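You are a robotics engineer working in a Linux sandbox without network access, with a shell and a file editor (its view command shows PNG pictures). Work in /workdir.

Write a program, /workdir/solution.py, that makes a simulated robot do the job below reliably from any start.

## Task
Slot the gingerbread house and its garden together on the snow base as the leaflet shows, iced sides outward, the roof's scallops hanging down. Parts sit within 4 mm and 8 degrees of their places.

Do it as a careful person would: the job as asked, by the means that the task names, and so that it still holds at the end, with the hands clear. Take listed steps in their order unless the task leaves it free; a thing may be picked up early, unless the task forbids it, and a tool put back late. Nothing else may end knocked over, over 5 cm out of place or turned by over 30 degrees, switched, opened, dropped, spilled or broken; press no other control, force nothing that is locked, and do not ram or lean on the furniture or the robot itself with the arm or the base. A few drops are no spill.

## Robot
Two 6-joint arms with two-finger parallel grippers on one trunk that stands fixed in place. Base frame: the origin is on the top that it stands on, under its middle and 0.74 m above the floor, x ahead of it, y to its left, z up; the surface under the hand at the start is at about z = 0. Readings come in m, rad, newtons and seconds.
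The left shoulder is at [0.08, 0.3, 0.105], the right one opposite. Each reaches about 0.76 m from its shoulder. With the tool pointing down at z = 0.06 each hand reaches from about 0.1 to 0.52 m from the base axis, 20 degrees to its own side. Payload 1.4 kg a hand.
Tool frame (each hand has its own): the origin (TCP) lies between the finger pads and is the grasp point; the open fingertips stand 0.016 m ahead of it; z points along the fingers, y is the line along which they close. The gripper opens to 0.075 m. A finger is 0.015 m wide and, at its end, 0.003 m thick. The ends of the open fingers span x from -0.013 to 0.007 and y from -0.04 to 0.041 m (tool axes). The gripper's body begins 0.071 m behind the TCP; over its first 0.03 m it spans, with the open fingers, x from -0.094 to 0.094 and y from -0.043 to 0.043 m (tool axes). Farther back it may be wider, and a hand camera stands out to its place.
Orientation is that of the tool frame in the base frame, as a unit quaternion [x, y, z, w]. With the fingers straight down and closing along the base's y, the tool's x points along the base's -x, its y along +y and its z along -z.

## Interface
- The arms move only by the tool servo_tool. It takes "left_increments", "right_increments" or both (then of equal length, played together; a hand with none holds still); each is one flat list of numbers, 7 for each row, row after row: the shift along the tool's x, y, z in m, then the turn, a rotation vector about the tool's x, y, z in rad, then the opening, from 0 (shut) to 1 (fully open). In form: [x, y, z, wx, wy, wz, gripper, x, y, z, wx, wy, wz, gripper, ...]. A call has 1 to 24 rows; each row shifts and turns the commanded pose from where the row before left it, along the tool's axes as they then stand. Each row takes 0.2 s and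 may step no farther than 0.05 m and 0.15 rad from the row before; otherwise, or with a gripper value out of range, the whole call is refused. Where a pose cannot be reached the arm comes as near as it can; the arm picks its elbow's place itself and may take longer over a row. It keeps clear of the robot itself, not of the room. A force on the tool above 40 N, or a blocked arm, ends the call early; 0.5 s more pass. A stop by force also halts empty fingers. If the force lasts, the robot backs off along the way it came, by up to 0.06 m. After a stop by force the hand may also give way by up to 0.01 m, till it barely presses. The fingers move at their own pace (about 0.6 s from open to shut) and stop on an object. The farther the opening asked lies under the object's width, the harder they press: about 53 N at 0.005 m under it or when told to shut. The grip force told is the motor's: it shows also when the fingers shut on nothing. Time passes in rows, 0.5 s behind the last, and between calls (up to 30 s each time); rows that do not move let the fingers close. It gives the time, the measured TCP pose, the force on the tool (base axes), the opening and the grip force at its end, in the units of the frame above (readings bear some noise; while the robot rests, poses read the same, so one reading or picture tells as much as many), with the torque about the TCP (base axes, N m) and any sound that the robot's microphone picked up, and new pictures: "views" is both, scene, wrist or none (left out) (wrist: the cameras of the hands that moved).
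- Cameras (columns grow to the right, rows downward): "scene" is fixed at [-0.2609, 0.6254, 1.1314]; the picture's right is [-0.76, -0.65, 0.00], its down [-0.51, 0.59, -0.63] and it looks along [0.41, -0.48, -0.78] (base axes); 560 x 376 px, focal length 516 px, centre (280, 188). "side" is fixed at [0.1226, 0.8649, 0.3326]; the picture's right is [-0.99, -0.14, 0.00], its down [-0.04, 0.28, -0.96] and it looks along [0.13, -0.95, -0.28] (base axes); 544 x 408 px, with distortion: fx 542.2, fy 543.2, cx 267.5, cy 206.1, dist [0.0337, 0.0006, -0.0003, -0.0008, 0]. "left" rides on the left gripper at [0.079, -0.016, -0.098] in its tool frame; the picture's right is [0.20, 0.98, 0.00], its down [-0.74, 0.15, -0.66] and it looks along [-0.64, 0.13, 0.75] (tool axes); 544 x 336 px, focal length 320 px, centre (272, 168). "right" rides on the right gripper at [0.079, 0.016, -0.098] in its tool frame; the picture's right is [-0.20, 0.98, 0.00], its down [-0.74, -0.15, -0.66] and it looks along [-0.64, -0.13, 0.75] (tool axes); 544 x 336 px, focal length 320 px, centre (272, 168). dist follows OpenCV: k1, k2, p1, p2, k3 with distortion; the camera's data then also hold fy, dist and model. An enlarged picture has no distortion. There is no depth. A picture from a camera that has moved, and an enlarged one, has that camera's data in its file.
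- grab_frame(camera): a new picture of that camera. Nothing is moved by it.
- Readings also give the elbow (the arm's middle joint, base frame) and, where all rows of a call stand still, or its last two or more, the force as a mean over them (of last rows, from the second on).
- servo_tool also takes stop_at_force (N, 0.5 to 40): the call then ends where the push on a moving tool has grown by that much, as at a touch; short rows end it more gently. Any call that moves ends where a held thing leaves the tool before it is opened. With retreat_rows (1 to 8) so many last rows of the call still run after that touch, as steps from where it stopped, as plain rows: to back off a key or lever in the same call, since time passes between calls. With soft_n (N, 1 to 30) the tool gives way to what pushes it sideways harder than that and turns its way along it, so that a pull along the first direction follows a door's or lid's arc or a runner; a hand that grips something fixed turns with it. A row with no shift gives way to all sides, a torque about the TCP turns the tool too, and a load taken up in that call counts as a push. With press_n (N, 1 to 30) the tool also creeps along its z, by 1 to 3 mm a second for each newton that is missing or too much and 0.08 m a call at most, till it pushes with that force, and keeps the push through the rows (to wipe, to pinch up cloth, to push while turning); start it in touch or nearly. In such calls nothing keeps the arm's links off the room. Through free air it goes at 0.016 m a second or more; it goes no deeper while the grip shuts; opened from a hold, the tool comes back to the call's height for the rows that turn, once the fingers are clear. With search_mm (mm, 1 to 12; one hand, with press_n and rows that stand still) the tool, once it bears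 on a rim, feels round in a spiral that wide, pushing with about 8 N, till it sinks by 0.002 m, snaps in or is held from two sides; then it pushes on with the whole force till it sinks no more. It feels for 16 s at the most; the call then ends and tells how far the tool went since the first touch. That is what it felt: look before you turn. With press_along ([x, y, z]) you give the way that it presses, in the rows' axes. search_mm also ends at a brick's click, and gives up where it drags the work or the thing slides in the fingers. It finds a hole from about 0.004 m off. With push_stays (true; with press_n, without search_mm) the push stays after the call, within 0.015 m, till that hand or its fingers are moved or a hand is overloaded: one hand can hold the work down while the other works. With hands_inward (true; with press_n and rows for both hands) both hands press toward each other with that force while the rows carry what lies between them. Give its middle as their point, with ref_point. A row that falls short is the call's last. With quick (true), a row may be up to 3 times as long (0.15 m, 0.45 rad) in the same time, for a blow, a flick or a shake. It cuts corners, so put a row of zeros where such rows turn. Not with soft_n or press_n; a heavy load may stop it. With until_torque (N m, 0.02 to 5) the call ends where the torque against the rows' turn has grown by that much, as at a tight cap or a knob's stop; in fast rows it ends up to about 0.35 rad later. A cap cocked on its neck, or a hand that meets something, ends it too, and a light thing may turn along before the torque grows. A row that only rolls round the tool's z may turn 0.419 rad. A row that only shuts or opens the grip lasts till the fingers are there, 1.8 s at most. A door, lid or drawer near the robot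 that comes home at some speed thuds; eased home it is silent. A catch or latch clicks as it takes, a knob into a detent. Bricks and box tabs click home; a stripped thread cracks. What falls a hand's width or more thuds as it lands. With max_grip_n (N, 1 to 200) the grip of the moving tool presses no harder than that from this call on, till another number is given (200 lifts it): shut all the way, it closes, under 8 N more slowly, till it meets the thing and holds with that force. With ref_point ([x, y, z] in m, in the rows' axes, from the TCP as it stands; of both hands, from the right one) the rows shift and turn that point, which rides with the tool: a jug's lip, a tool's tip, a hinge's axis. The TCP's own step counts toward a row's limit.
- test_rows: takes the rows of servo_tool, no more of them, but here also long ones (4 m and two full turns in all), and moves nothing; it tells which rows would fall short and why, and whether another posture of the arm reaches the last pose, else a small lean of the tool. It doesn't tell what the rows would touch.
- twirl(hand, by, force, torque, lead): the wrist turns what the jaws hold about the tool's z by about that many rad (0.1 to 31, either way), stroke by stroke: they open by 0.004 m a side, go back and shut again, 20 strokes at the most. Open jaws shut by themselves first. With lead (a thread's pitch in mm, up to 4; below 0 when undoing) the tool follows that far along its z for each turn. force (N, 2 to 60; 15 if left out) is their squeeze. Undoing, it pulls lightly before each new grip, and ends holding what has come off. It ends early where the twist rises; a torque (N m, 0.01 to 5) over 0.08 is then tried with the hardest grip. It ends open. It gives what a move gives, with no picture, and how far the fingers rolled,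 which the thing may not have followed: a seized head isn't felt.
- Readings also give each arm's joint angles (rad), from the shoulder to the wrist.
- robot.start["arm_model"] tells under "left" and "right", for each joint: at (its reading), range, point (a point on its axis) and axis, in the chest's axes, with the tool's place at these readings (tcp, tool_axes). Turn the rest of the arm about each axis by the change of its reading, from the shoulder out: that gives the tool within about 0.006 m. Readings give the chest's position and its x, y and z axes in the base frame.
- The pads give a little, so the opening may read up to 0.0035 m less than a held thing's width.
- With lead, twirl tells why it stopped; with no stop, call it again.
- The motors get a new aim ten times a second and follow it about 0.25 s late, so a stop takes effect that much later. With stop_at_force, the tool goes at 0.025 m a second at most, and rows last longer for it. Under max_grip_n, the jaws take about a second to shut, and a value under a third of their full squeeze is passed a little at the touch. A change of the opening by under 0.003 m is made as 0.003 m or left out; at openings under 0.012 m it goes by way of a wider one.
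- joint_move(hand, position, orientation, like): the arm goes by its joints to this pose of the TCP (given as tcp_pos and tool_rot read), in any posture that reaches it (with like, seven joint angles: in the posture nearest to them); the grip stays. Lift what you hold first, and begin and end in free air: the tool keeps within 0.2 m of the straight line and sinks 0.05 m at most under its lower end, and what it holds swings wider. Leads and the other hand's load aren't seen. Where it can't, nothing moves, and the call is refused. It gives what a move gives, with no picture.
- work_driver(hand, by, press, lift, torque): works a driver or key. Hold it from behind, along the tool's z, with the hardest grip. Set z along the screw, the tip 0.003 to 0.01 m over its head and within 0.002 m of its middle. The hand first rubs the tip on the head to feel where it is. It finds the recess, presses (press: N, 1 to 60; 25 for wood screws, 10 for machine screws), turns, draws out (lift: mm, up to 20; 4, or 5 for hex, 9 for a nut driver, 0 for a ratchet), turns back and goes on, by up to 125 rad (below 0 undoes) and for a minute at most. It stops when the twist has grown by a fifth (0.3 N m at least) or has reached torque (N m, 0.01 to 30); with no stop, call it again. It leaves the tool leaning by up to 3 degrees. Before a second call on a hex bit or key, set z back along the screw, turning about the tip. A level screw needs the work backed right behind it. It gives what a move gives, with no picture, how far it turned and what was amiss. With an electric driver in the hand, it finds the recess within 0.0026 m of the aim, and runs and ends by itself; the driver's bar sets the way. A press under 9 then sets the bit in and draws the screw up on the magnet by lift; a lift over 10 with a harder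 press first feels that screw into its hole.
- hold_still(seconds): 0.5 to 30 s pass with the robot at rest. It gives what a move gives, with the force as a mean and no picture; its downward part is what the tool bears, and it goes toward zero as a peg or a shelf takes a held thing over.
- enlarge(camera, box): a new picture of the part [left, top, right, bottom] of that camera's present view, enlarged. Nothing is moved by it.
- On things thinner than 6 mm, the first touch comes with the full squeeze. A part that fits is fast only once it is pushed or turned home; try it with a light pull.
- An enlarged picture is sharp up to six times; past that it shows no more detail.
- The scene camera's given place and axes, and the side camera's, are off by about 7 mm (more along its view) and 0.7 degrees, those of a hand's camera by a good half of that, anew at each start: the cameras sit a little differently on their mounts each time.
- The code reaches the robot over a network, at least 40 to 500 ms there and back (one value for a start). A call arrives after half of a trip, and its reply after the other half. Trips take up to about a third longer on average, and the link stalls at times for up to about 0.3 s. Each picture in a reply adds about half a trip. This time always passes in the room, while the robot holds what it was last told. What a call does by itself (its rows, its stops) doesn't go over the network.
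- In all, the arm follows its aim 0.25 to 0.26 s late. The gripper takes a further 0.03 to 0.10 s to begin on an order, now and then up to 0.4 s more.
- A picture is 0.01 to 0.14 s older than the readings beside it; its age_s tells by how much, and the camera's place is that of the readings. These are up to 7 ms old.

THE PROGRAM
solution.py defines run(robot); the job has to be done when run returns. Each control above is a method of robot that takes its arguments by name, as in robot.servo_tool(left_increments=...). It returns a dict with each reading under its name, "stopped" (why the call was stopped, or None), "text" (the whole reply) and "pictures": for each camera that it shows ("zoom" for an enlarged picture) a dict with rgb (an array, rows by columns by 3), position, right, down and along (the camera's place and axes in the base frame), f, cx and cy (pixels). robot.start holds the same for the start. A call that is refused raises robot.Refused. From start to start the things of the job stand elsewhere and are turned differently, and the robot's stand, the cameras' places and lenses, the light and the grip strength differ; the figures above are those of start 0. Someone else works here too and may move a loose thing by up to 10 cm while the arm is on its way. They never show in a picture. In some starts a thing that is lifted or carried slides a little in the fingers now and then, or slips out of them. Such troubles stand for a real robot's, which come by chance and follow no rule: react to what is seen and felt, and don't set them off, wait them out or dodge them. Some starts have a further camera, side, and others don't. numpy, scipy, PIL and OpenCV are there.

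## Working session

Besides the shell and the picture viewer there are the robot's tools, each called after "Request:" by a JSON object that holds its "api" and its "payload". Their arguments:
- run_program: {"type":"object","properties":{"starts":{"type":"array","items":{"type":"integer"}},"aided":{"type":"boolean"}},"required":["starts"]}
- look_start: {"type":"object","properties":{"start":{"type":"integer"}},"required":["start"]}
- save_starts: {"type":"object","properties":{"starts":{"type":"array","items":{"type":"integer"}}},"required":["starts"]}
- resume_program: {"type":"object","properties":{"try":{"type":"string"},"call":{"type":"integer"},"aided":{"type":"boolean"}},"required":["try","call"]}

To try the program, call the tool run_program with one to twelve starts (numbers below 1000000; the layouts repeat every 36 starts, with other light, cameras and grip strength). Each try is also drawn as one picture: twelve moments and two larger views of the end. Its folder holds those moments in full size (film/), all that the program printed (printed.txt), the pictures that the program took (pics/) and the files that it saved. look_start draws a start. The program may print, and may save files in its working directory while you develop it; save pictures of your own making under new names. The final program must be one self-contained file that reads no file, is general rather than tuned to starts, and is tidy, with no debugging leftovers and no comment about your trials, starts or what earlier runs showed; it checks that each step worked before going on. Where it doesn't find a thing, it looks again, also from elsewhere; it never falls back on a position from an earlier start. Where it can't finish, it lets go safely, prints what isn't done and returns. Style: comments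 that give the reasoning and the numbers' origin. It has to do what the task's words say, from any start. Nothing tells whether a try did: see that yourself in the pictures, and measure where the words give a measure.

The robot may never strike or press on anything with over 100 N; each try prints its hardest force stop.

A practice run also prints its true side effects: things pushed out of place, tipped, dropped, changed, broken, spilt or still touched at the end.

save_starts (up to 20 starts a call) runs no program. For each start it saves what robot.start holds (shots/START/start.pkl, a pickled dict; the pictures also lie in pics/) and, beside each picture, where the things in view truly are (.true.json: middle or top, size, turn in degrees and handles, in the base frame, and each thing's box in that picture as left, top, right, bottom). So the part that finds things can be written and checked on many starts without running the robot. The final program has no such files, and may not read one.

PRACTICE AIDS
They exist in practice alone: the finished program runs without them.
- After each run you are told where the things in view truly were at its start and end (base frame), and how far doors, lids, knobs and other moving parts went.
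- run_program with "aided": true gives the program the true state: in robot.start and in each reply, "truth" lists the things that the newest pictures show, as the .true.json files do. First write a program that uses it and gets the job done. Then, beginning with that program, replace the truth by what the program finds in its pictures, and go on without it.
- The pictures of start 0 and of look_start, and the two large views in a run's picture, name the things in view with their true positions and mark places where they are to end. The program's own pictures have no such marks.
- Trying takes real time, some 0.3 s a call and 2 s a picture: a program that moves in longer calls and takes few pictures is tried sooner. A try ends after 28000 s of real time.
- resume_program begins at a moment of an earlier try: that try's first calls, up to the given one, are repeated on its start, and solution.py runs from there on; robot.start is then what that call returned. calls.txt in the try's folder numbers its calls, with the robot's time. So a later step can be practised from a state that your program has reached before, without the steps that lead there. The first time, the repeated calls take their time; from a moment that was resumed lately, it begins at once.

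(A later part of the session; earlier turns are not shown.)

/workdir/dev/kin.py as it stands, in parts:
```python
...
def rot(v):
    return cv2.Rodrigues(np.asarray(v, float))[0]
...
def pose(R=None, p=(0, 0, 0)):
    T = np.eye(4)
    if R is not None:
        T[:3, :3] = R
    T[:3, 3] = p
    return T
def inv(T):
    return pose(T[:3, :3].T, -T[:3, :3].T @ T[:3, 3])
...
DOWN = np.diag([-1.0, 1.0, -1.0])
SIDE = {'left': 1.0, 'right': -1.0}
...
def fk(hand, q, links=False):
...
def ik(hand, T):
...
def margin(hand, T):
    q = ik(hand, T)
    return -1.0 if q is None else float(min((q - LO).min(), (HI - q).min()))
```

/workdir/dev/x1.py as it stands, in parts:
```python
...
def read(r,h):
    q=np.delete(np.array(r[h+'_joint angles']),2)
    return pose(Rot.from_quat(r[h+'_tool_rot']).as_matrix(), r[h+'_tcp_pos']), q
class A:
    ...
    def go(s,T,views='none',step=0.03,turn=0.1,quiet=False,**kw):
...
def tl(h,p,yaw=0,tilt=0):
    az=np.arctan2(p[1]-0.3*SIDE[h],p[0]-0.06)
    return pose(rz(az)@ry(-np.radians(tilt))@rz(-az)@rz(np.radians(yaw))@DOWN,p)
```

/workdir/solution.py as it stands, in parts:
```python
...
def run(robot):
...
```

Request:
{"api": "run_program", "payload": {"starts": [11]}}

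```text
start 11: the program ran to its end; ended at 39 s after 54 calls; force stops 0; side effects: none; picture: runs/005_start11/film.png
truly, at the start (base frame, m): gingerbread side wall middle [0.24, 0.25, 0.047], turned -90.0 degrees; gingerbread side wall middle [0.31, 0.25, 0.047], turned -90.0 degrees; gingerbread door gable middle [0.4, -0.2, 0.071], turned -90.0 degrees; gingerbread window gable middle [0.475, -0.2, 0.071], turned -90.0 degrees; gingerbread roof panel middle [0.39, 0.25, 0.045], turned -90.0 degrees; gingerbread roof panel middle [0.465, 0.25, 0.045], turned -90.0 degrees; gingerbread ridge strip middle [0.3, 0.392, 0.026], turned -90.0 degrees; gingerbread chimney middle [0.405, -0.424, 0.01], turned 173.0 degrees; gumdrop middle [0.486, -0.404, 0.011], turned -45.0 degrees; peppermint stick middle [0.385, -0.345, 0.042], turned -90.0 degrees; gingerbread fence middle [0.24, -0.155, 0.03], turned -90.0 degrees; gumdrop middle [0.271, -0.27, 0.02], turned 141.0 degrees; peppermint stick middle [0.455, -0.345, 0.042], turned -90.0 degrees; gingerbread fence middle [0.24, -0.245, 0.03], turned -90.0 degrees; gingerbread fir tree middle [0.32, -0.155, 0.05], turned -90.0 degrees; gingerbread man middle [0.32, -0.24, 0.047], turned -90.0 degrees
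truly, at the end (base frame, m): gingerbread side wall middle [0.24, 0.25, 0.047], turned -90.0 degrees; gingerbread side wall middle [0.31, 0.25, 0.047], turned -90.0 degrees; gingerbread door gable middle [0.4, -0.2, 0.071], turned -90.0 degrees; gingerbread window gable middle [0.475, -0.2, 0.071], turned -90.0 degrees; gingerbread roof panel middle [0.39, 0.25, 0.045], turned -90.0 degrees; gingerbread roof panel middle [0.465, 0.25, 0.045], turned -90.0 degrees; gingerbread ridge strip middle [0.3, 0.392, 0.026], turned -90.0 degrees; gingerbread chimney middle [0.405, -0.424, 0.01], turned 173.0 degrees; gumdrop middle [0.486, -0.404, 0.011], turned -45.0 degrees; peppermint stick middle [0.385, -0.345, 0.042], turned -90.0 degrees; gingerbread fence middle [0.24, -0.155, 0.03], turned -90.0 degrees; gumdrop middle [0.271, -0.27, 0.02], turned 141.0 degrees; peppermint stick middle [0.455, -0.345, 0.042], turned -90.0 degrees; gingerbread fence middle [0.24, -0.245, 0.03], turned -90.0 degrees; gingerbread fir tree middle [0.32, -0.155, 0.05], turned -90.0 degrees; gingerbread man middle [0.32, -0.24, 0.047], turned -90.0 degrees
.3877] dq [-10.6133 -28.7644  77.4087 -32.6479  -7.4558  -0.5742] F [-0.6, 0.0, 1.0] None
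left 25.9 err mm [ -6.    1.4 -13.7] deg [-0.5107  0.8194  0.2937] dq [-16.3161 -26.2688  75.3418 -33.0671 -11.3072  -7.245 ] F [0.5, 0.4, 0.8] None
left 26.7 err mm [ -5.5   1.6 -13.7] deg [-0.6512  0.6827  0.0121] dq [-17.0629 -23.8347  74.3371 -33.5129 -13.1805 -10.954 ] F [0.9, 1.5, 2.3] None
left 27.5 err mm [ -4.7   1.2 -13.6] deg [-0.7602  0.6635 -0.0171] dq [-17.8532 -21.4623  72.3943 -33.9853 -17.0755 -11.7009] F [-0.2, 0.5, 1.7] None
left 28.3 err mm [ -5.   -1.7 -13.9] deg [-0.9273  0.6335  0.1717] dq [ -7.3161 -26.2688  76.3418 -33.0671  -9.3072   2.755 ] F [0.5, -0.3, 1.4] None

left 29.1 err mm [ -5.   -1.7 -14.9] deg [-0.9273  0.6335  0.1717] dq [ -7.3161 -28.082   82.2905 -37.2026 -11.3072   2.755 ] F [0.3, 0.2, 1.2] None
left 29.9 err mm [ -5.   -1.7 -15.9] deg [-0.9273  0.6335  0.1717] dq [ -7.3161 -29.9135  88.267  -41.3475 -11.3072   2.755 ] F [-0.2, -0.3, -1.1] None
left 30.7 err mm [ -5.   -1.7 -16.8] deg [-0.9273  0.6335  0.1717] dq [ -7.3161 -31.7637  93.2717 -45.5022 -11.3072   2.755 ] F [0.2, -0.3, -0.7] None
left 31.5 err mm [ -4.9  -1.8 -17.7] deg [-0.9273  0.6335  0.1717] dq [ -7.3161 -33.6325  99.3052 -49.6667  -9.3072   2.755 ] F [-2.2, -0.7, -2.4] None
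left 32.3 err mm [ -4.4  -1.2 -16.8] deg [-0.7749  0.4058  0.2096] dq [ -7.3161 -35.5203  99.3677 -52.8414 -11.3072   2.755 ] F [-2.4, -0.7, -3.6] None
left 33.0 err mm [ -3.9  -1.  -16.7] deg [-0.7361  0.1876  0.1988] dq [ -7.3161 -37.4272 102.4596 -57.0265 -11.3072   2.755 ] F [-1.6, -1.6, -3.2] None
left 33.9 err mm [ -3.8  -0.9 -14.6] deg [-0.7361  0.1876  0.1988] dq [ -7.3161 -33.6325  90.3052 -49.6667 -11.3072   2.755 ] F [-0.8, -1.4, -1.4] None
left 34.7 err mm [ -3.7  -1.1 -12.7] deg [-0.7361  0.1876  0.1988] dq [ -7.3161 -29.9135  78.267  -41.3475  -9.3072   2.755 ] F [0.9, 0.3, -0.1] None
left 35.5 err mm [ -3.6  -1.2 -10.8] deg [-0.7361  0.1876  0.1988] dq [ -6.3161 -26.2688  66.3418 -33.0671  -9.3072   2.755 ] F [2.1, -0.7, 1.7] None
left 36.3 err mm [ -4.4  -1.4 -10.6] deg [-0.7749  0.4058  0.2096] dq [ -6.3161 -22.6972  59.5268 -24.8237  -9.3072   2.755 ] F [1.2, -0.4, 2.6] None
left 37.1 err mm [ -3.9  -1.6 -11.4] deg [-0.8183  0.6527  0.2009] dq [ -6.3161 -19.1973  59.8188 -25.6156  -9.3072   2.755 ] F [1.3, 1.5, 3.2] None
left 37.9 err mm [ -3.6  -1.5 -15.2] deg [-0.7944  0.5149  0.2149] dq [ -6.3161 -26.2688  83.3418 -44.0671  -9.3072   2.755 ] F [0.3, -0.1, -1.0] None
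```

```bash
cd /workdir; cut -c1-190 runs/005_start11/printed.txt | head -56; ls runs/005_start11/pics | grep png;python3 - <<'E'
import cv2,numpy as np,glob
ims=[cv2.imread(f) for f in sorted(glob.glob('runs/005_start11/pics/*zoom.png'))]
print([i.shape for i in ims])
cv2.imwrite('/tmp/a.png',np.vstack([np.hstack(ims[i*3:i*3+3]) for i in range(3)]))
E
```

```text
left 0.8 err mm [ -2.8  -0.9 -12.1] deg [-0.573   0.      0.2292] dq [ -3.0201 -15.241   70.7675 -55.1192 -10.7963   0.9799] F [-0.3, 0.3, 0.0] None
left 1.6 err mm [ -2.8  -0.9 -12.1] deg [-0.573   0.      0.2292] dq [ -3.0201 -15.241   70.7675 -55.1192 -10.7963   0.9799] F [0.1, 0.5, -0.1] None
left 2.4 err mm [ -2.8  -0.9 -12.1] deg [-0.573   0.      0.2292] dq [ -3.0201 -15.241   70.7675 -55.1192 -10.7963   0.9799] F [0.5, -0.4, 0.0] None
t: 2.4
left_tcp_pos: [0.3972, 0.2941, 0.1179]
left_tool_rot: [-0.002, 1.0, -0.005, 0.0]
left_wrist_force: [0.5, -0.4, 0.0]
left_mean force: [-0.25, -0.04, -0.13]
left_wrist_torque: [0.05, -0.05, 0.0]
left_opening: 0.075
left_finger_force: 0.1
left_joint angles: [0.01, 0.428, 0.0, 1.332, 1.382, 1.56, 0.014]
left_elbow: [0.189, 0.2991, 0.3451]
right_tcp_pos: [0.3983, -0.2939, 0.1251]
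right_tool_rot: [0.003, 1.0, 0.005, -0.004]
right_wrist_force: [-1.0, 0.9, -0.6]
right_mean force: [-0.04, 0.06, -0.19]
right_wrist_torque: [-0.05, 0.01, -0.03]
right_opening: 0.075
right_finger_force: 0.0
right_joint angles: [0.01, 0.442, 0.0, 1.285, 1.422, 1.56, 0.016]
right_elbow: [0.193, -0.2988, 0.344]
left joints allow a turn about the tool's z of: [2.094, -2.094]
chest position: [-0.0001, -0.0, 0.105]
chest axes: [[1.0, 0.0, 0.0], [0.0, 1.0, 0.0], [0.0, 0.0, 1.0]]
head pan, tilt: [-0.077, 1.047]
left 4.5 err mm [ -5.3  -1.4 -12.2] deg [-0.6076  1.0269  0.5224] dq [ -2.3161 -19.2688  61.3418 -21.0671   1.6928   6.755 ] F [2.3, -0.4, 2.5] None
right 6.5 err mm [-1.6  0.1 -6.2] deg [ 0.5977  1.7325 -0.9204] dq [ 0.6839 14.7312  3.3418 13.9329  8.6928 13.755 ] F [1.8, 0.3, 2.6] None
left 7.3 err mm [ -4.9  -1.5 -12.5] deg [-0.6972  0.8985  0.4878] dq [ -4.3161 -19.2688  64.3418 -25.0671  -2.3072   6.755 ] F [1.6, -0.1, 1.9] None
left 8.1 err mm [ -5.   -1.5 -12.6] deg [-0.6972  0.8985  0.4878] dq [ -4.3161 -19.2688  64.3418 -25.0671  -2.3072   6.755 ] F [3.0, -0.7, 2.5] None
left 8.9 err mm [ -5.   -1.4 -12.6] deg [-0.7166  1.0077  0.4933] dq [ -4.3161 -19.2688  64.3418 -25.0671  -2.3072   6.755 ] F [2.0, 0.0, 3.1] None
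left 9.7 err mm [ -5.8  -1.3 -12.6] deg [-0.6972  0.8985  0.4878] dq [ -5.7366 -22.6116  67.1101 -25.4937  -3.0175   5.5247] F [2.4, -0.3, 1.7] None
left 10.5 err mm [ -6.6  -1.2 -12.5] deg [-0.6972  0.8985  0.4878] dq [ -7.1463 -25.9604  69.8967 -24.9334  -3.7223   4.3039] F [0.6, -0.4, 1.0] None
left 11.3 err mm [ -7.6  -1.1 -12.5] deg [-0.6972  0.8985  0.4878] dq [ -8.5452 -29.3152  72.7017 -24.3863  -4.4217   3.0924] F [0.5, -1.1, 1.3] None
left 12.1 err mm [ -8.1  -1.  -12.2] deg [-0.6778  0.7893  0.4824] dq [ -9.9334 -32.6762  75.5252 -23.8524  -5.1158   1.8902] F [0.1, -0.4, 1.0] None
left 12.9 err mm [ -8.1  -0.8 -12.1] deg [-0.6537  0.6517  0.4966] dq [-11.3111 -36.0433  78.3673 -29.3318  -5.8047   0.6971] F [-0.9, -0.8, 0.0] None
left 13.7 err mm [ -8.7  -1.5 -12. ] deg [-0.6003  0.6911  0.2592] dq [ -8.6783 -39.4165  79.2279 -28.8244  -6.4883  -0.487 ] F [-0.4, -0.4, -0.4] None
left 14.5 err mm [ -6.9  -1.  -12.1] deg [-0.6247  0.6571  0.3877] dq [ -7.9334 -32.6762  75.5252 -29.8524  -5.1158   1.8902] F [-0.5, -0.5, 0.0] None
left 15.3 err mm [ -4.9  -0.8 -12.1] deg [-0.6537  0.6517  0.4966] dq [ -7.1463 -25.9604  69.8967 -30.9334  -3.7223   4.3039] F [1.2, -0.2, 2.4] None
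left 16.1 err mm [ -3.   -0.8 -12.2] deg [-0.6537  0.6517  0.4966] dq [ -4.3161 -19.2688  66.3418 -33.0671  -2.3072   6.755 ] F [2.4, -0.1, 2.6] None
left 16.9 err mm [ -1.6  -0.7 -14.1] deg [-0.6972  0.8985  0.4878] dq [ -1.4418 -13.6015  65.86   -34.2531  -0.87     9.2442] F [2.6, 0.4, 3.0] None
left 17.7 err mm [ -1.5  -0.4 -13.4] deg [-0.6537  0.6517  0.4966] dq [ -3.5224 -13.9584  65.4507 -35.4911  -2.4104   7.7724] F [2.6, -0.3, 3.1] None
left 18.5 err mm [ -5.5  -0.4 -13.4] deg [-0.6537  0.6517  0.4966] dq [ -9.3161 -26.2688  75.3418 -33.0671  -5.3072   2.755 ] F [0.6, -1.7, 2.0] None

left 19.3 err mm [ -5.5  -1.3 -13.4] deg [-0.6537  0.6517  0.4966] dq [ -5.4591 -27.509   76.3675 -32.8542  -3.3787   6.0952] F [0.4, -0.3, 0.9] None
left 20.1 err mm [ -5.6  -1.9 -13.4] deg [-0.6537  0.6517  0.4966] dq [ -3.6133 -28.7644  77.4087 -32.6479  -1.4558   8.4258] F [0.5, -0.9, 1.5] None
left 20.9 err mm [ -5.7  -2.3 -13.4] deg [-0.6537  0.6517  0.4966] dq [ -2.7786 -30.0351  78.4655 -32.4482  -1.5385   9.7468] F [0.8, -0.3, 1.1] None
left 21.8 err mm [ -6.1  -2.5 -13.5] deg [-0.6537  0.6517  0.4966] dq [ -0.9551 -31.321   79.5379 -32.2553   0.3731  11.0581] F [0.4, -1.5, 1.2] None
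left 22.6 err mm [ -6.7  -2.7 -13.5] deg [-0.5931  0.7746  0.6402] dq [ -1.1429 -32.6221  80.6259 -32.069    0.279   11.3598] F [0.6, -2.1, 0.7] None
left 23.4 err mm [ -6.8  -3.3 -13.5] deg [-0.5931  0.7746  0.6402] dq [  1.6579 -33.9382  81.7294 -31.8894   0.1792  12.6518] F [-0.5, -1.7, 0.6] None
left 24.3 err mm [ -6.8  -1.4 -13.6] deg [-0.6731  0.7609  0.5021] dq [ -5.9551 -31.321   79.5379 -32.2553  -3.6269   4.0581] F [-0.3, -1.5, 0.9] None
left 25.1 err mm [ -6.4  -0.1 -13.6] deg [-0.6247  0.6571  0.3877] dq [-10.6133 -28.7644  77.4087 -32.6479  -7.4558  -0.5742] F [-0.6, 0.0, 1.0] None
left 25.9 err mm [ -6.    1.4 -13.7] deg [-0.5107  0.8194  0.2937] dq [-16.3161 -26.2688  75.3418 -33.0671 -11.3072  -7.245 ] F [0.5, 0.4, 0.8] None
left 26.7 err mm [ -5.5   1.6 -13.7] deg [-0.6512  0.6827  0.0121] dq [-17.0629 -23.8347  74.3371 -33.5129 -13.1805 -10.954 ] F [0.9, 1.5, 2.3] None
left 27.5 err mm [ -4.7   1.2 -13.6] deg [-0.7602  0.6635 -0.0171] dq [-17.8532 -21.4623  72.3943 -33.9853 -17.0755 -11.7009] F [-0.2, 0.5, 1.7] None
left 28.3 err mm [ -5.   -1.7 -13.9] deg [-0.9273  0.6335  0.1717] dq [ -7.3161 -26.2688  76.3418 -33.0671  -9.3072   2.755 ] F [0.5, -0.3, 1.4] None
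000_left.png
000_right.png
000_scene.png
000_side.png
051_scene.png
052_zoom.png
053_zoom.png
054_zoom.png
055_zoom.png
056_zoom.png
057_zoom.png
058_zoom.png
059_zoom.png
060_zoom.png
[(376, 560, 3), (376, 560, 3), (376, 560, 3), (376, 560, 3), (376, 560, 3), (376, 560, 3), (376, 560, 3), (376, 560, 3), (376, 560, 3)]
```

View /tmp/a.png

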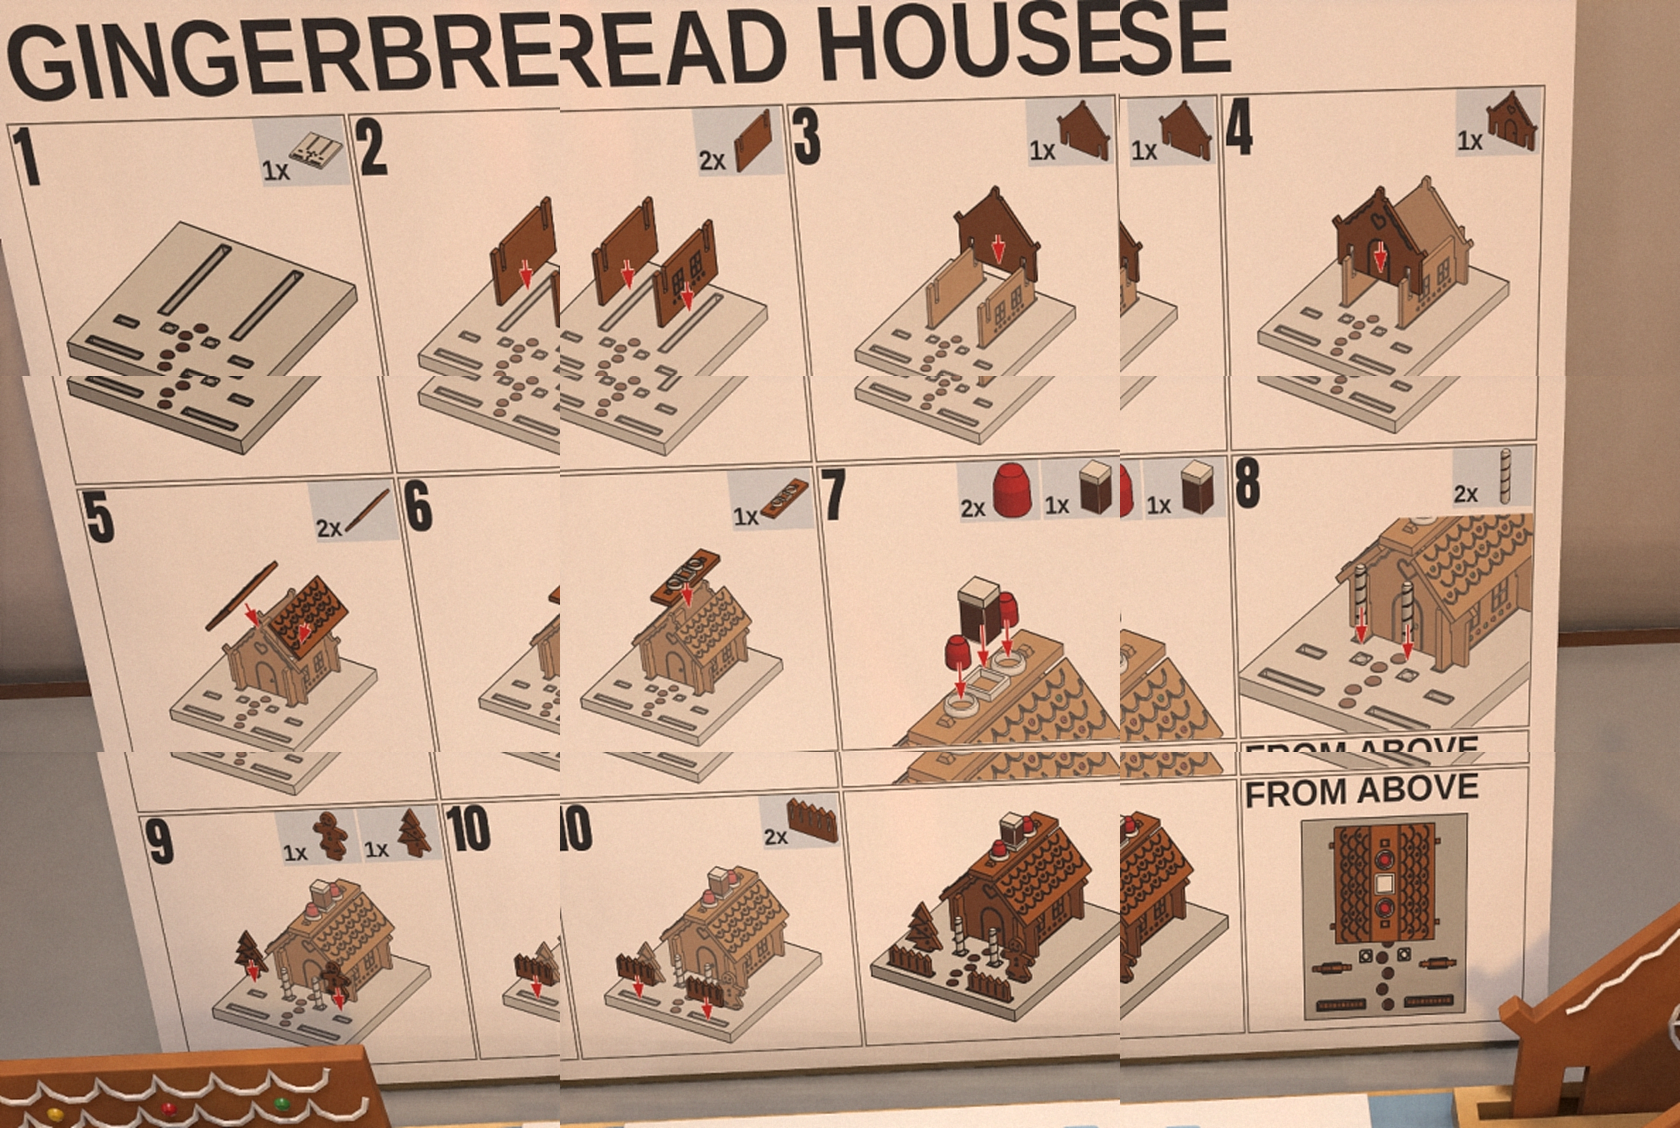

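```bash
cd /workdir
cd dev && cat >> x1.py <<'E'
CAM={}
for h in SIDE:
    s=SIDE[h]
    r_=np.array([0.2*s,0.98,0]);a_=np.array([-0.64,0.13*s,0.75]);r_/=np.linalg.norm(r_);a_-=r_*(r_@a_);a_/=np.linalg.norm(a_)
    CAM[h]=pose(np.array([r_,np.cross(a_,r_),a_]).T,(0.079,-0.016*s,-0.098))
def lookat(h,c,t,zmin=0.15,pix=(272,90),q0=None):
    c=np.array(c,float);t=np.array(t,float)
    a=(t-c)/np.linalg.norm(t-c)
    u=np.array([(pix[0]-272)/320.5,(pix[1]-168)/320.5,1]);u/=np.linalg.norm(u)
    R0=Rot.align_vectors([a],[u])[0].as_matrix()
    best=None
    for ang in np.radians(np.arange(0,360,5)):
        T=pose(rot(a*ang)@R0,c)@inv(CAM[h])
        m=margin(h,T)
        pts=np.array([[0,.04,.016],[0,-.04,.016],[.094,0,-.07],[-.094,0,-.07],[.11,0,-.1]])@T[:3,:3].T+T[:3,3]
        sc=min(m,0.3)+3*min(0,pts[:,2].min()-zmin)
        if q0 is not None and m>0: sc-=0.02*np.abs(ik(h,T)-q0).sum()
        if best is None or sc>best[0]: best=(sc,m,pts[:,2].min(),T)
    return best
def jgo(s,T,views='none'):
    q0=ik(s.h,s.cmd);q1=ik(s.h,T)
    n=max(1,int(np.ceil(np.abs(q1-q0).sum()/0.12)))
    rows=[]
    for i in range(1,n+1): rows+=s.rows(fk(s.h,q0+(q1-q0)*i/n),0.045,0.14)
    while rows:
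        r=s.robot.servo_tool(**{s.h+'_increments':[float(x) for row in rows[:24] for x in row]},views=views if len(rows)<=24 else 'none')
        if r['stopped']: print('STOP',r['stopped'])
        rows=rows[24:]
    s.last=r
    return r
A.jgo=jgo
E
cat > t.py <<'E'
from kin import *
exec(open('x1.py').read())
for h,c,t in [('left',(.40,0.0,.24),(.40,0,.02)),('left',(.3,0.0,.24),(.3,0,.02)),('right',(.40,0.0,.24),(.40,0,.02)),('right',(.3,0.0,.24),(.3,0,.02)),('left',(.36,0.05,.26),(.36,0,.02)),('left',(.3,0.1,.26),(.36,0,.02)),
   ('right',(.22,-.2,.2),(.4,-.2,.07)),('right',(.3,-.2,.25),(.475,-.2,.07)),('right',(.16,-.2,.17),(.32,-.2,.04)),('right',(.12,-.2,.17),(.24,-.2,.03)),
   ('left',(.12,.25,.17),(.24,.25,.04)),('left',(.28,.25,.2),(.39,.25,.04)),('left',(.3,.39,.22),(.3,.39,.02)),('left',(.3,.25,.22),(.3,.39,.02)),
   ('left',(.33,.05,.2),(.4,-.2,.07)),('right',(.33,-.05,.2),(.33,.25,.04))]:
    sc,m,z,T=lookat(h,c,t); print(h,c,t,round(m,2),round(z,3),ik(h,T),T[:3,3])
E
python3 t.py
```

```text
left (0.4, 0.0, 0.24) (0.4, 0, 0.02) 0.32 0.098 [0.4066 0.5671 1.2839 1.216  1.0985 1.5322] [0.407  0.0256 0.1159]
left (0.3, 0.0, 0.24) (0.3, 0, 0.02) 0.39 0.098 [0.5268 0.1986 1.7986 1.0096 1.1111 1.666 ] [0.307  0.0256 0.1159]
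right (0.4, 0.0, 0.24) (0.4, 0, 0.02) 0.32 0.098 [0.4066 0.5671 1.2839 1.216  1.0985 1.5322] [ 0.407  -0.0256  0.1159]
right (0.3, 0.0, 0.24) (0.3, 0, 0.02) 0.32 0.098 [ 1.2734  0.3394  1.6155  1.2134  2.0478 -1.714 ] [0.275  0.009  0.1159]
left (0.36, 0.05, 0.26) (0.36, 0, 0.02) 0.34 0.123 [ 1.0622  0.3338  1.4861  1.1965  1.946  -1.653 ] [0.3382 0.0099 0.1416]
left (0.3, 0.1, 0.26) (0.36, 0, 0.02) 0.3 0.128 [ 1.0803  0.2977  1.4679  1.2324  1.9647 -1.0517] [0.3162 0.0306 0.155 ]
right (0.22, -0.2, 0.2) (0.4, -0.2, 0.07) 0.59 0.134 [ 0.3705 -0.1798  1.9177  0.9444  1.6871  0.229 ] [ 0.336  -0.2028  0.1487]
right (0.3, -0.2, 0.25) (0.475, -0.2, 0.07) 0.32 0.157 [0.1913 0.1958 1.3983 1.2135 1.4899 0.2608] [ 0.4046 -0.208   0.1787]
right (0.16, -0.2, 0.17) (0.32, -0.2, 0.04) 0.62 0.096 [ 0.4439 -0.3698  2.1858  0.9202  1.684   0.3339] [ 0.2729 -0.2037  0.1121]
right (0.12, -0.2, 0.17) (0.24, -0.2, 0.03) 0.48 0.077 [ 0.5193 -0.3826  2.2447  1.0531  1.6442  0.396 ] [ 0.2208 -0.2026  0.093 ]
left (0.12, 0.25, 0.17) (0.24, 0.25, 0.04) 0.47 0.081 [ 0.2683 -0.4924  2.2941  1.0671  1.5959  0.1486] [0.2236 0.2526 0.0967]
left (0.28, 0.25, 0.2) (0.39, 0.25, 0.04) 0.36 0.097 [ 0.1545  0.2175  1.6175  1.1795  1.568  -0.0051] [0.3721 0.2512 0.1128]
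left (0.3, 0.39, 0.22) (0.3, 0.39, 0.02) 0.45 0.078 [-0.9383 -0.1033  2.1949  1.084   1.0942  1.2956] [0.2798 0.4071 0.0959]
left (0.3, 0.25, 0.22) (0.3, 0.39, 0.02) 0.31 0.112 [-0.2823 -0.2393  1.9936  1.231   1.6776  1.3036] [0.2933 0.3422 0.1331]
left (0.33, 0.05, 0.2) (0.4, -0.2, 0.07) 0.53 0.153 [ 0.7855  0.4875  1.1127  1.0071  1.1986 -0.4739] [ 0.3676 -0.0668  0.1678]
right (0.33, -0.05, 0.2) (0.33, 0.25, 0.04) 0.46 0.15 [ 0.8532  0.4563  1.1506  1.0803  1.1552 -0.7565] [0.3322 0.0719 0.1649]
```

```bash
cd /workdir/dev && cat > x2.py <<'E'
import pickle
def run(robot):
    L=A(robot,'left');R=A(robot,'right');AR={'left':L,'right':R}
    L.cmd=pose(DOWN,(0.4,0.295,0.13));R.cmd=pose(DOWN,(0.4,-0.295,0.13))
    park={'left':tl('left',(0.25,0.42,0.25),20,30),'right':tl('right',(0.25,-0.42,0.25),-20,30)}
    L.go(tl('left',(0.38,0.30,0.22),0,30));R.go(tl('right',(0.38,-0.30,0.22),0,30))
    L.go(park['left']);R.go(park['right'])
    log=[]
    def shot(h,tag,boxes):
        r=robot.grab_frame(camera=h); log.append((tag,h,r['pictures'][h],{k:v for k,v in r.items() if k not in('pictures','text')}))
        for b in boxes:
            r=robot.enlarge(camera=h,box=b); log.append((tag,h,r['pictures']['zoom'],None))
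    shot('scene','sc',[[220,140,340,220],[220,195,340,275],[130,135,250,215],[120,195,240,275],[320,110,440,190],[320,185,440,265],[80,180,170,240]])
    TOP=[[136,0,408,168]]
    T3=[[30,0,302,168],[242,0,514,168]]
    for tag,h,c,t,bx in [('base1','left',(.40,0.0,.24),(.40,0,.02),T3),('base2','left',(.29,0.0,.2),(.29,0,.02),T3+[[204,50,340,134]]),
        ('wall','left',(.10,.25,.16),(.24,.25,.045),T3),('wall2','left',(.2,.25,.22),(.31,.25,.045),T3),('roof','left',(.29,.25,.22),(.39,.25,.045),T3),('ridge','left',(.3,.39,.2),(.3,.39,.02),T3),('ridge2','left',(.3,.25,.22),(.3,.39,.02),T3),
        ('ride','left',(.36,0.02,.2),(.42,-.2,.07),T3),(None,'left',0,0,0),
        ('door','right',(.2,-.2,.2),(.4,-.2,.07),TOP+[[204,10,340,94],[150,80,286,164]]),('win','right',(.33,-.2,.27),(.475,-.2,.08),TOP),('tree','right',(.16,-.2,.17),(.32,-.2,.045),T3),('fence','right',(.11,-.2,.16),(.24,-.2,.03),T3),
        ('stick','right',(.3,-.37,.2),(.42,-.36,.03),TOP),('lside','right',(.36,0.0,.2),(.36,.25,.04),T3),(None,'right',0,0,0)]:
        a=AR[h]
        def up(T):
            p=T[:3,3].copy();p[2]=0.24
            az=np.arctan2(p[1]-0.3*SIDE[h],p[0]-0.06)
            q=ik(h,T);q[1]-=0.25;q[2]-=0.15;q[3]-=0.1
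            return fk(h,q)
        if tag is None:
            a.jgo(up(a.cmd));a.jgo(park[h]);continue
        sc,m,z,T=lookat(h,c,t,q0=ik(h,a.cmd))
        print(tag,m,z,T[:3,3])
        a.jgo(up(a.cmd));a.jgo(up(T));a.jgo(T)
        shot(h,tag,bx)
    # the grippers
    L.jgo(tl('left',(0.3,0.08,0.15),0,10));L.g=0.1;L.go(L.cmd)
    sc,m,z,T=lookat('right',(0.3,-0.28,0.24),(0.3,0.08,0.24),pix=(272,130));print(m,z)
    R.jgo(T);shot('right','grip',[[136,60,408,228]]);shot('left','own',[]);shot('scene','gs',[])
    L.jgo(tl('left',(0.3,0.08,0.15),-90,10));shot('right','grip2',[[136,60,408,228]]);L.g=1;L.go(L.cmd);L.go(L.cmd);shot('right','grip3',[[136,60,408,228]]);shot('left','own2',[])
    pickle.dump(log,open('log.pkl','wb'))
E
cat kin.py x1.py x2.py > ../solution.py
```

```text
(no output)
```

Request:
{"api": "run_program", "payload": {"starts": [11]}}

```text
start 11: the program ran to its end; ended at 179 s after 124 calls; force stops 0; side effects: none; picture: runs/006_start11/film.png
truly, at the start (base frame, m): gingerbread side wall middle [0.24, 0.25, 0.047], turned -90.0 degrees; gingerbread side wall middle [0.31, 0.25, 0.047], turned -90.0 degrees; gingerbread door gable middle [0.4, -0.2, 0.071], turned -90.0 degrees; gingerbread window gable middle [0.475, -0.2, 0.071], turned -90.0 degrees; gingerbread roof panel middle [0.39, 0.25, 0.045], turned -90.0 degrees; gingerbread roof panel middle [0.465, 0.25, 0.045], turned -90.0 degrees; gingerbread ridge strip middle [0.3, 0.392, 0.026], turned -90.0 degrees; gingerbread chimney middle [0.405, -0.424, 0.01], turned 173.0 degrees; gumdrop middle [0.486, -0.404, 0.011], turned -45.0 degrees; peppermint stick middle [0.385, -0.345, 0.042], turned -90.0 degrees; gingerbread fence middle [0.24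, -0.155, 0.03], turned -90.0 degrees; gumdrop middle [0.271, -0.27, 0.02], turned 141.0 degrees; peppermint stick middle [0.455, -0.345, 0.042], turned -90.0 degrees; gingerbread fence middle [0.24, -0.245, 0.03], turned -90.0 degrees; gingerbread fir tree middle [0.32, -0.155, 0.05], turned -90.0 degrees; gingerbread man middle [0.32, -0.24, 0.047], turned -90.0 degrees
truly, at the end (base frame, m): gingerbread side wall middle [0.24, 0.25, 0.047], turned -90.0 degrees; gingerbread side wall middle [0.31, 0.25, 0.047], turned -90.0 degrees; gingerbread door gable middle [0.4, -0.2, 0.071], turned -90.0 degrees; gingerbread window gable middle [0.475, -0.2, 0.071], turned -90.0 degrees; gingerbread roof panel middle [0.39, 0.25, 0.045], turned -90.0 degrees; gingerbread roof panel middle [0.465, 0.25, 0.045], turned -90.0 degrees; gingerbread ridge strip middle [0.3, 0.392, 0.026], turned -90.0 degrees; gingerbread chimney middle [0.405, -0.424, 0.01], turned 173.0 degrees; gumdrop middle [0.486, -0.404, 0.011], turned -45.0 degrees; peppermint stick middle [0.385, -0.345, 0.042], turned -90.0 degrees; gingerbread fence middle [0.24, -0.155, 0.03], turned -90.0 degrees; gumdrop middle [0.271, -0.27, 0.02], turned 141.0 degrees; peppermint stick middle [0.455, -0.345, 0.042], turned -90.0 degrees; gingerbread fence middle [0.24, -0.245, 0.03], turned -90.0 degrees; gingerbread fir tree middle [0.32, -0.155, 0.05], turned -90.0 degrees; gingerbread man middle [0.32, -0.24, 0.047], turned -90.0 degrees
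left 1.8 err mm [ -5.7  -3.9 -11.3] deg [-0.9747  1.5105  0.0948] dq [  3.      -8.8355  47.6031 -11.7615 -11.7963  14.    ] F [2.0, -0.4, 3.0] None
right 3.6 err mm [-4.4  3.1 -4.8] deg [ 1.0044  1.9831 -0.2055] dq [  2.      10.1645  -1.3969  24.2385 -11.7963  14.    ] F [1.8, 1.9, 2.0] None
left 5.4 err mm [  1.    2.5 -11.7] deg [ 0.0613 -1.0353  1.3866] dq [-12.9557 -29.6343  75.4341 -63.3853  -1.9234  13.9712] F [0.7, -0.2, 1.1] None
right 7.2 err mm [ 6.  -1.2 -0.8] deg [ 0.3153 -0.8474 -1.3073] dq [  5.0443  12.3657   0.4341 -18.3853   3.0766  30.9712] F [1.8, 0.3, 2.3] None
base1 0.3199937487784337 0.09802809291846518 [0.407  0.0256 0.1159]
base2 0.2992955026298634 0.05802809291846518 [0.3088 0.0187 0.0759]
wall 0.49351458624144007 0.08662477474617579 [0.2126 0.2529 0.1016]
wall2 0.301647492965766 0.108004956793929 [0.2878 0.2567 0.1286]
roof 0.3100715504770237 0.09776465726975109 [0.3713 0.2637 0.1235]
ridge 0.31115279156872955 0.05802809291846518 [0.291  0.415  0.0759]
STOP stopped in row 5 (left hand): the arm was blocked (forearm on something outside); the commanded pose is now the measured one
ridge2 0.30502943145558525 0.11244681861483428 [0.2933 0.3422 0.1331]
ride 0.343445626953482 0.14678957432245715 [ 0.394  -0.096   0.1615]
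door 0.5934591843617452 0.13954552807748113 [ 0.3184 -0.2022  0.1545]
win 0.31806432635219073 0.1521028503942316 [ 0.4205 -0.2184  0.183 ]
tree 0.620924437952818 0.09902959451424027 [ 0.274  -0.2034  0.1143]
fence 0.5276282155445311 0.07453014468775726 [ 0.2164 -0.2033  0.0909]
stick 0.33384367214290545 0.09815292396050009 [ 0.3931 -0.3633  0.1141]
lside 0.3272021825648983 0.13467408903784742 [0.3576 0.1188 0.1554]
left 160.3 err mm [  2.1  16.9 -33.9] deg [ 9.4377 -7.4271 -0.5663] dq [  67.2764  -35.8177  165.7183 -124.656   217.8502   20.9129] F [-1.3, 1.5, -1.7] None
0.30174906502419363 0.20055048878517473
left 177.9 err mm [  5.4  11.9 -28.6] deg [ 7.8678 -7.9311  0.4058] dq [  60.8795   -8.2815  161.5994 -129.2181  201.0098   36.1729] F [-0.7, 1.4, 0.8] None
left 178.7 err mm [  5.3  11.9 -28.6] deg [ 7.8678 -7.9311  0.4058] dq [  60.8795   -8.2815  161.5994 -129.2181  201.0098   36.1729] F [0.2, 1.2, -0.1] None
```

```bash
cd /workdir; ls runs/006_start11; sed -n 40,75p runs/006_start11/calls.txt | cut -c1-150; cat > dev/v.py <<'E'
import cv2,numpy as np,pickle,sys
def sheet(ims,cols,path,scale=1):
    ims=[cv2.resize(i,None,fx=scale,fy=scale,interpolation=cv2.INTER_AREA if scale<1 else cv2.INTER_CUBIC) for i in ims]
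    h=max(i.shape[0] for i in ims);w=max(i.shape[1] for i in ims)
    rows=(len(ims)+cols-1)//cols
    S=np.zeros((rows*h,cols*w,3),np.uint8)
    for k,i in enumerate(ims): S[k//cols*h:k//cols*h+i.shape[0],k%cols*w:k%cols*w+i.shape[1]]=i
    cv2.imwrite(path,S)
def lab(rgb,t):
    im=np.ascontiguousarray(rgb[:,:,::-1]);cv2.putText(im,str(t),(4,16),0,.55,(0,255,255),1,cv2.LINE_AA);return im
E
cd dev; python3 - <<'E'
from v import *
log=pickle.load(open('../runs/006_start11/log.pkl','rb'))
print([(i,l[0],l[2]['f']) for i,l in enumerate(log)])
sheet([lab(l[2]['rgb'],f'{i} {l[0]}') for i,l in enumerate(log) if l[3] is not None and l[1]!='scene'],4,'/tmp/a.png',0.7)
E
```

```text
calls.txt
film
film.png
log.pkl
pics
printed.txt
solution.py
40 47.2 s servo_tool
41 49.6 s servo_tool
42 51.2 s servo_tool
43 51.3 s grab_frame
44 51.5 s enlarge
45 51.6 s enlarge
46 53.2 s servo_tool
47 57.0 s servo_tool
48 58.7 s servo_tool
49 58.8 s grab_frame
50 59.0 s enlarge
51 59.1 s enlarge
52 60.7 s servo_tool
53 64.9 s servo_tool
54 66.5 s servo_tool
55 66.6 s grab_frame
56 66.8 s enlarge
57 66.9 s enlarge
58 68.6 s servo_tool
59 74.0 s servo_tool
60 79.4 s servo_tool
61 81.0 s servo_tool
62 81.1 s grab_frame
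63 81.3 s enlarge
64 81.4 s enlarge
65 83.0 s servo_tool
66 88.4 s servo_tool
67 91.4 s servo_tool
68 93.0 s servo_tool
69 97.6 s servo_tool
70 99.2 s servo_tool
71 99.3 s grab_frame
72 99.5 s enlarge
73 99.6 s enlarge
74 99.7 s enlarge
75 101.4 s servo_tool
[(0, 'sc', 275.2), (1, 'sc', 1284.1), (2, 'sc', 1284.1), (3, 'sc', 1284.1), (4, 'sc', 1284.1), (5, 'sc', 1284.1), (6, 'sc', 1284.1), (7, 'sc', 1712.1), (8, 'base1', 320.5), (9, 'base1', 640.9), (10, 'base1', 640.9), (11, 'base2', 320.5), (12, 'base2', 640.9), (13, 'base2', 640.9), (14, 'base2', 1281.9), (15, 'wall', 320.5), (16, 'wall', 640.9), (17, 'wall', 640.9), (18, 'wall2', 320.5), (19, 'wall2', 640.9), (20, 'wall2', 640.9), (21, 'roof', 320.5), (22, 'roof', 640.9), (23, 'roof', 640.9), (24, 'ridge', 320.5), (25, 'ridge', 640.9), (26, 'ridge', 640.9), (27, 'ridge2', 320.5), (28, 'ridge2', 640.9), (29, 'ridge2', 640.9), (30, 'ride', 320.5), (31, 'ride', 640.9), (32, 'ride', 640.9), (33, 'door', 320.5), (34, 'door', 640.9), (35, 'door', 1281.9), (36, 'door', 1281.9), (37, 'win', 320.5), (38, 'win', 640.9), (39, 'tree', 320.5), (40, 'tree', 640.9), (41, 'tree', 640.9), (42, 'fence', 320.5), (43, 'fence', 640.9), (44, 'fence', 640.9), (45, 'stick', 320.5), (46, 'stick', 640.9), (47, 'lside', 320.5), (48, 'lside', 640.9), (49, 'lside', 640.9), (50, 'grip', 320.5), (51, 'grip', 640.9), (52, 'own', 320.5), (53, 'gs', 275.2), (54, 'grip2', 320.5), (55, 'grip2', 640.9), (56, 'grip3', 320.5), (57, 'grip3', 640.9), (58, 'own2', 320.5)]
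```

View /tmp/a.png

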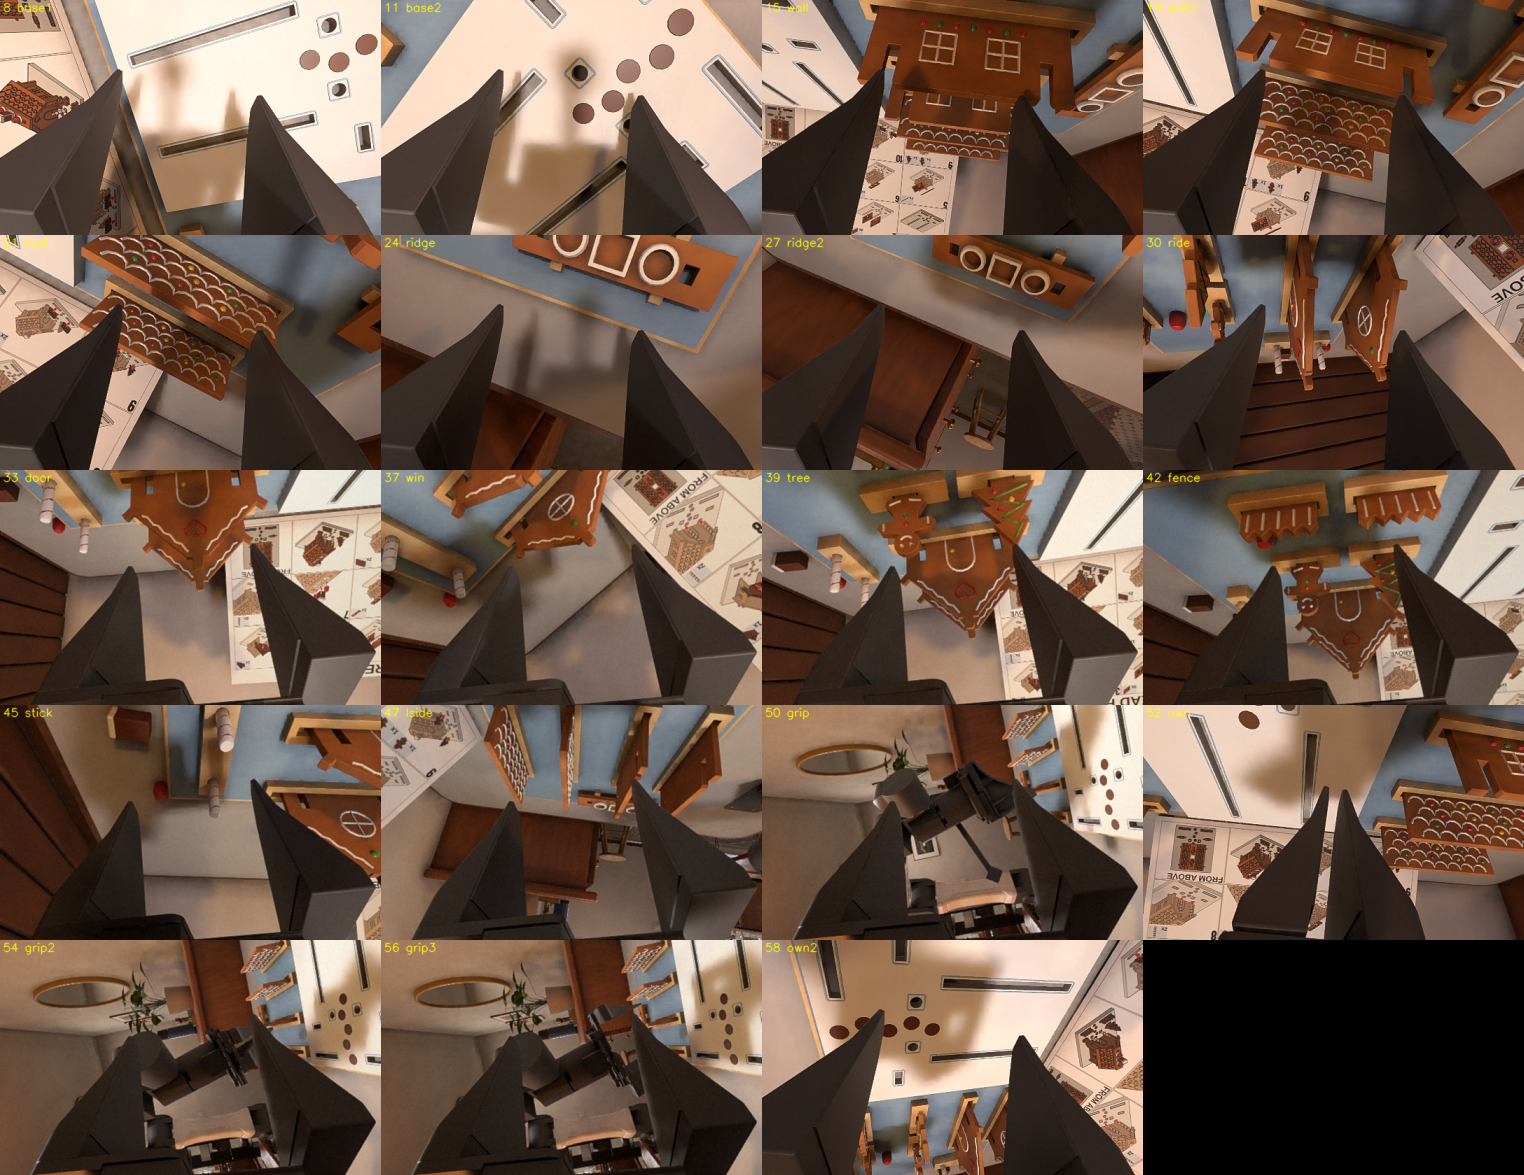

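```bash
cd /workdir/dev; python3 - <<'E'
from v import *
log=pickle.load(open('../runs/006_start11/log.pkl','rb'))
for i in (21,24,27): print(log[i][3]['left_joint angles'],log[i][3]['left_tcp_pos'],log[i][3]['left_elbow'],log[i][3]['t'])
sheet([lab(log[i][2]['rgb'],i) for i in (1,2,9,14,51,55)],2,'/tmp/a.png',1.3)
sheet([lab(log[i][2]['rgb'],i) for i in (3,4,5,6,7,53)],2,'/tmp/b.png',1.3)
E
sed -n 28,40p ../runs/006_start11/calls.txt
```

```text
28 33.8 s servo_tool
29 36.4 s servo_tool
30 38.0 s servo_tool
31 38.1 s grab_frame
32 38.2 s enlarge
33 38.4 s enlarge
34 40.0 s servo_tool
35 43.6 s servo_tool
36 45.2 s servo_tool
37 45.3 s grab_frame
38 45.5 s enlarge
39 45.6 s enlarge
40 47.2 s servo_toolTraceback (most recent call last):
  File "<stdin>", line 3, in <module>
KeyError: 'left_joint angles'
```

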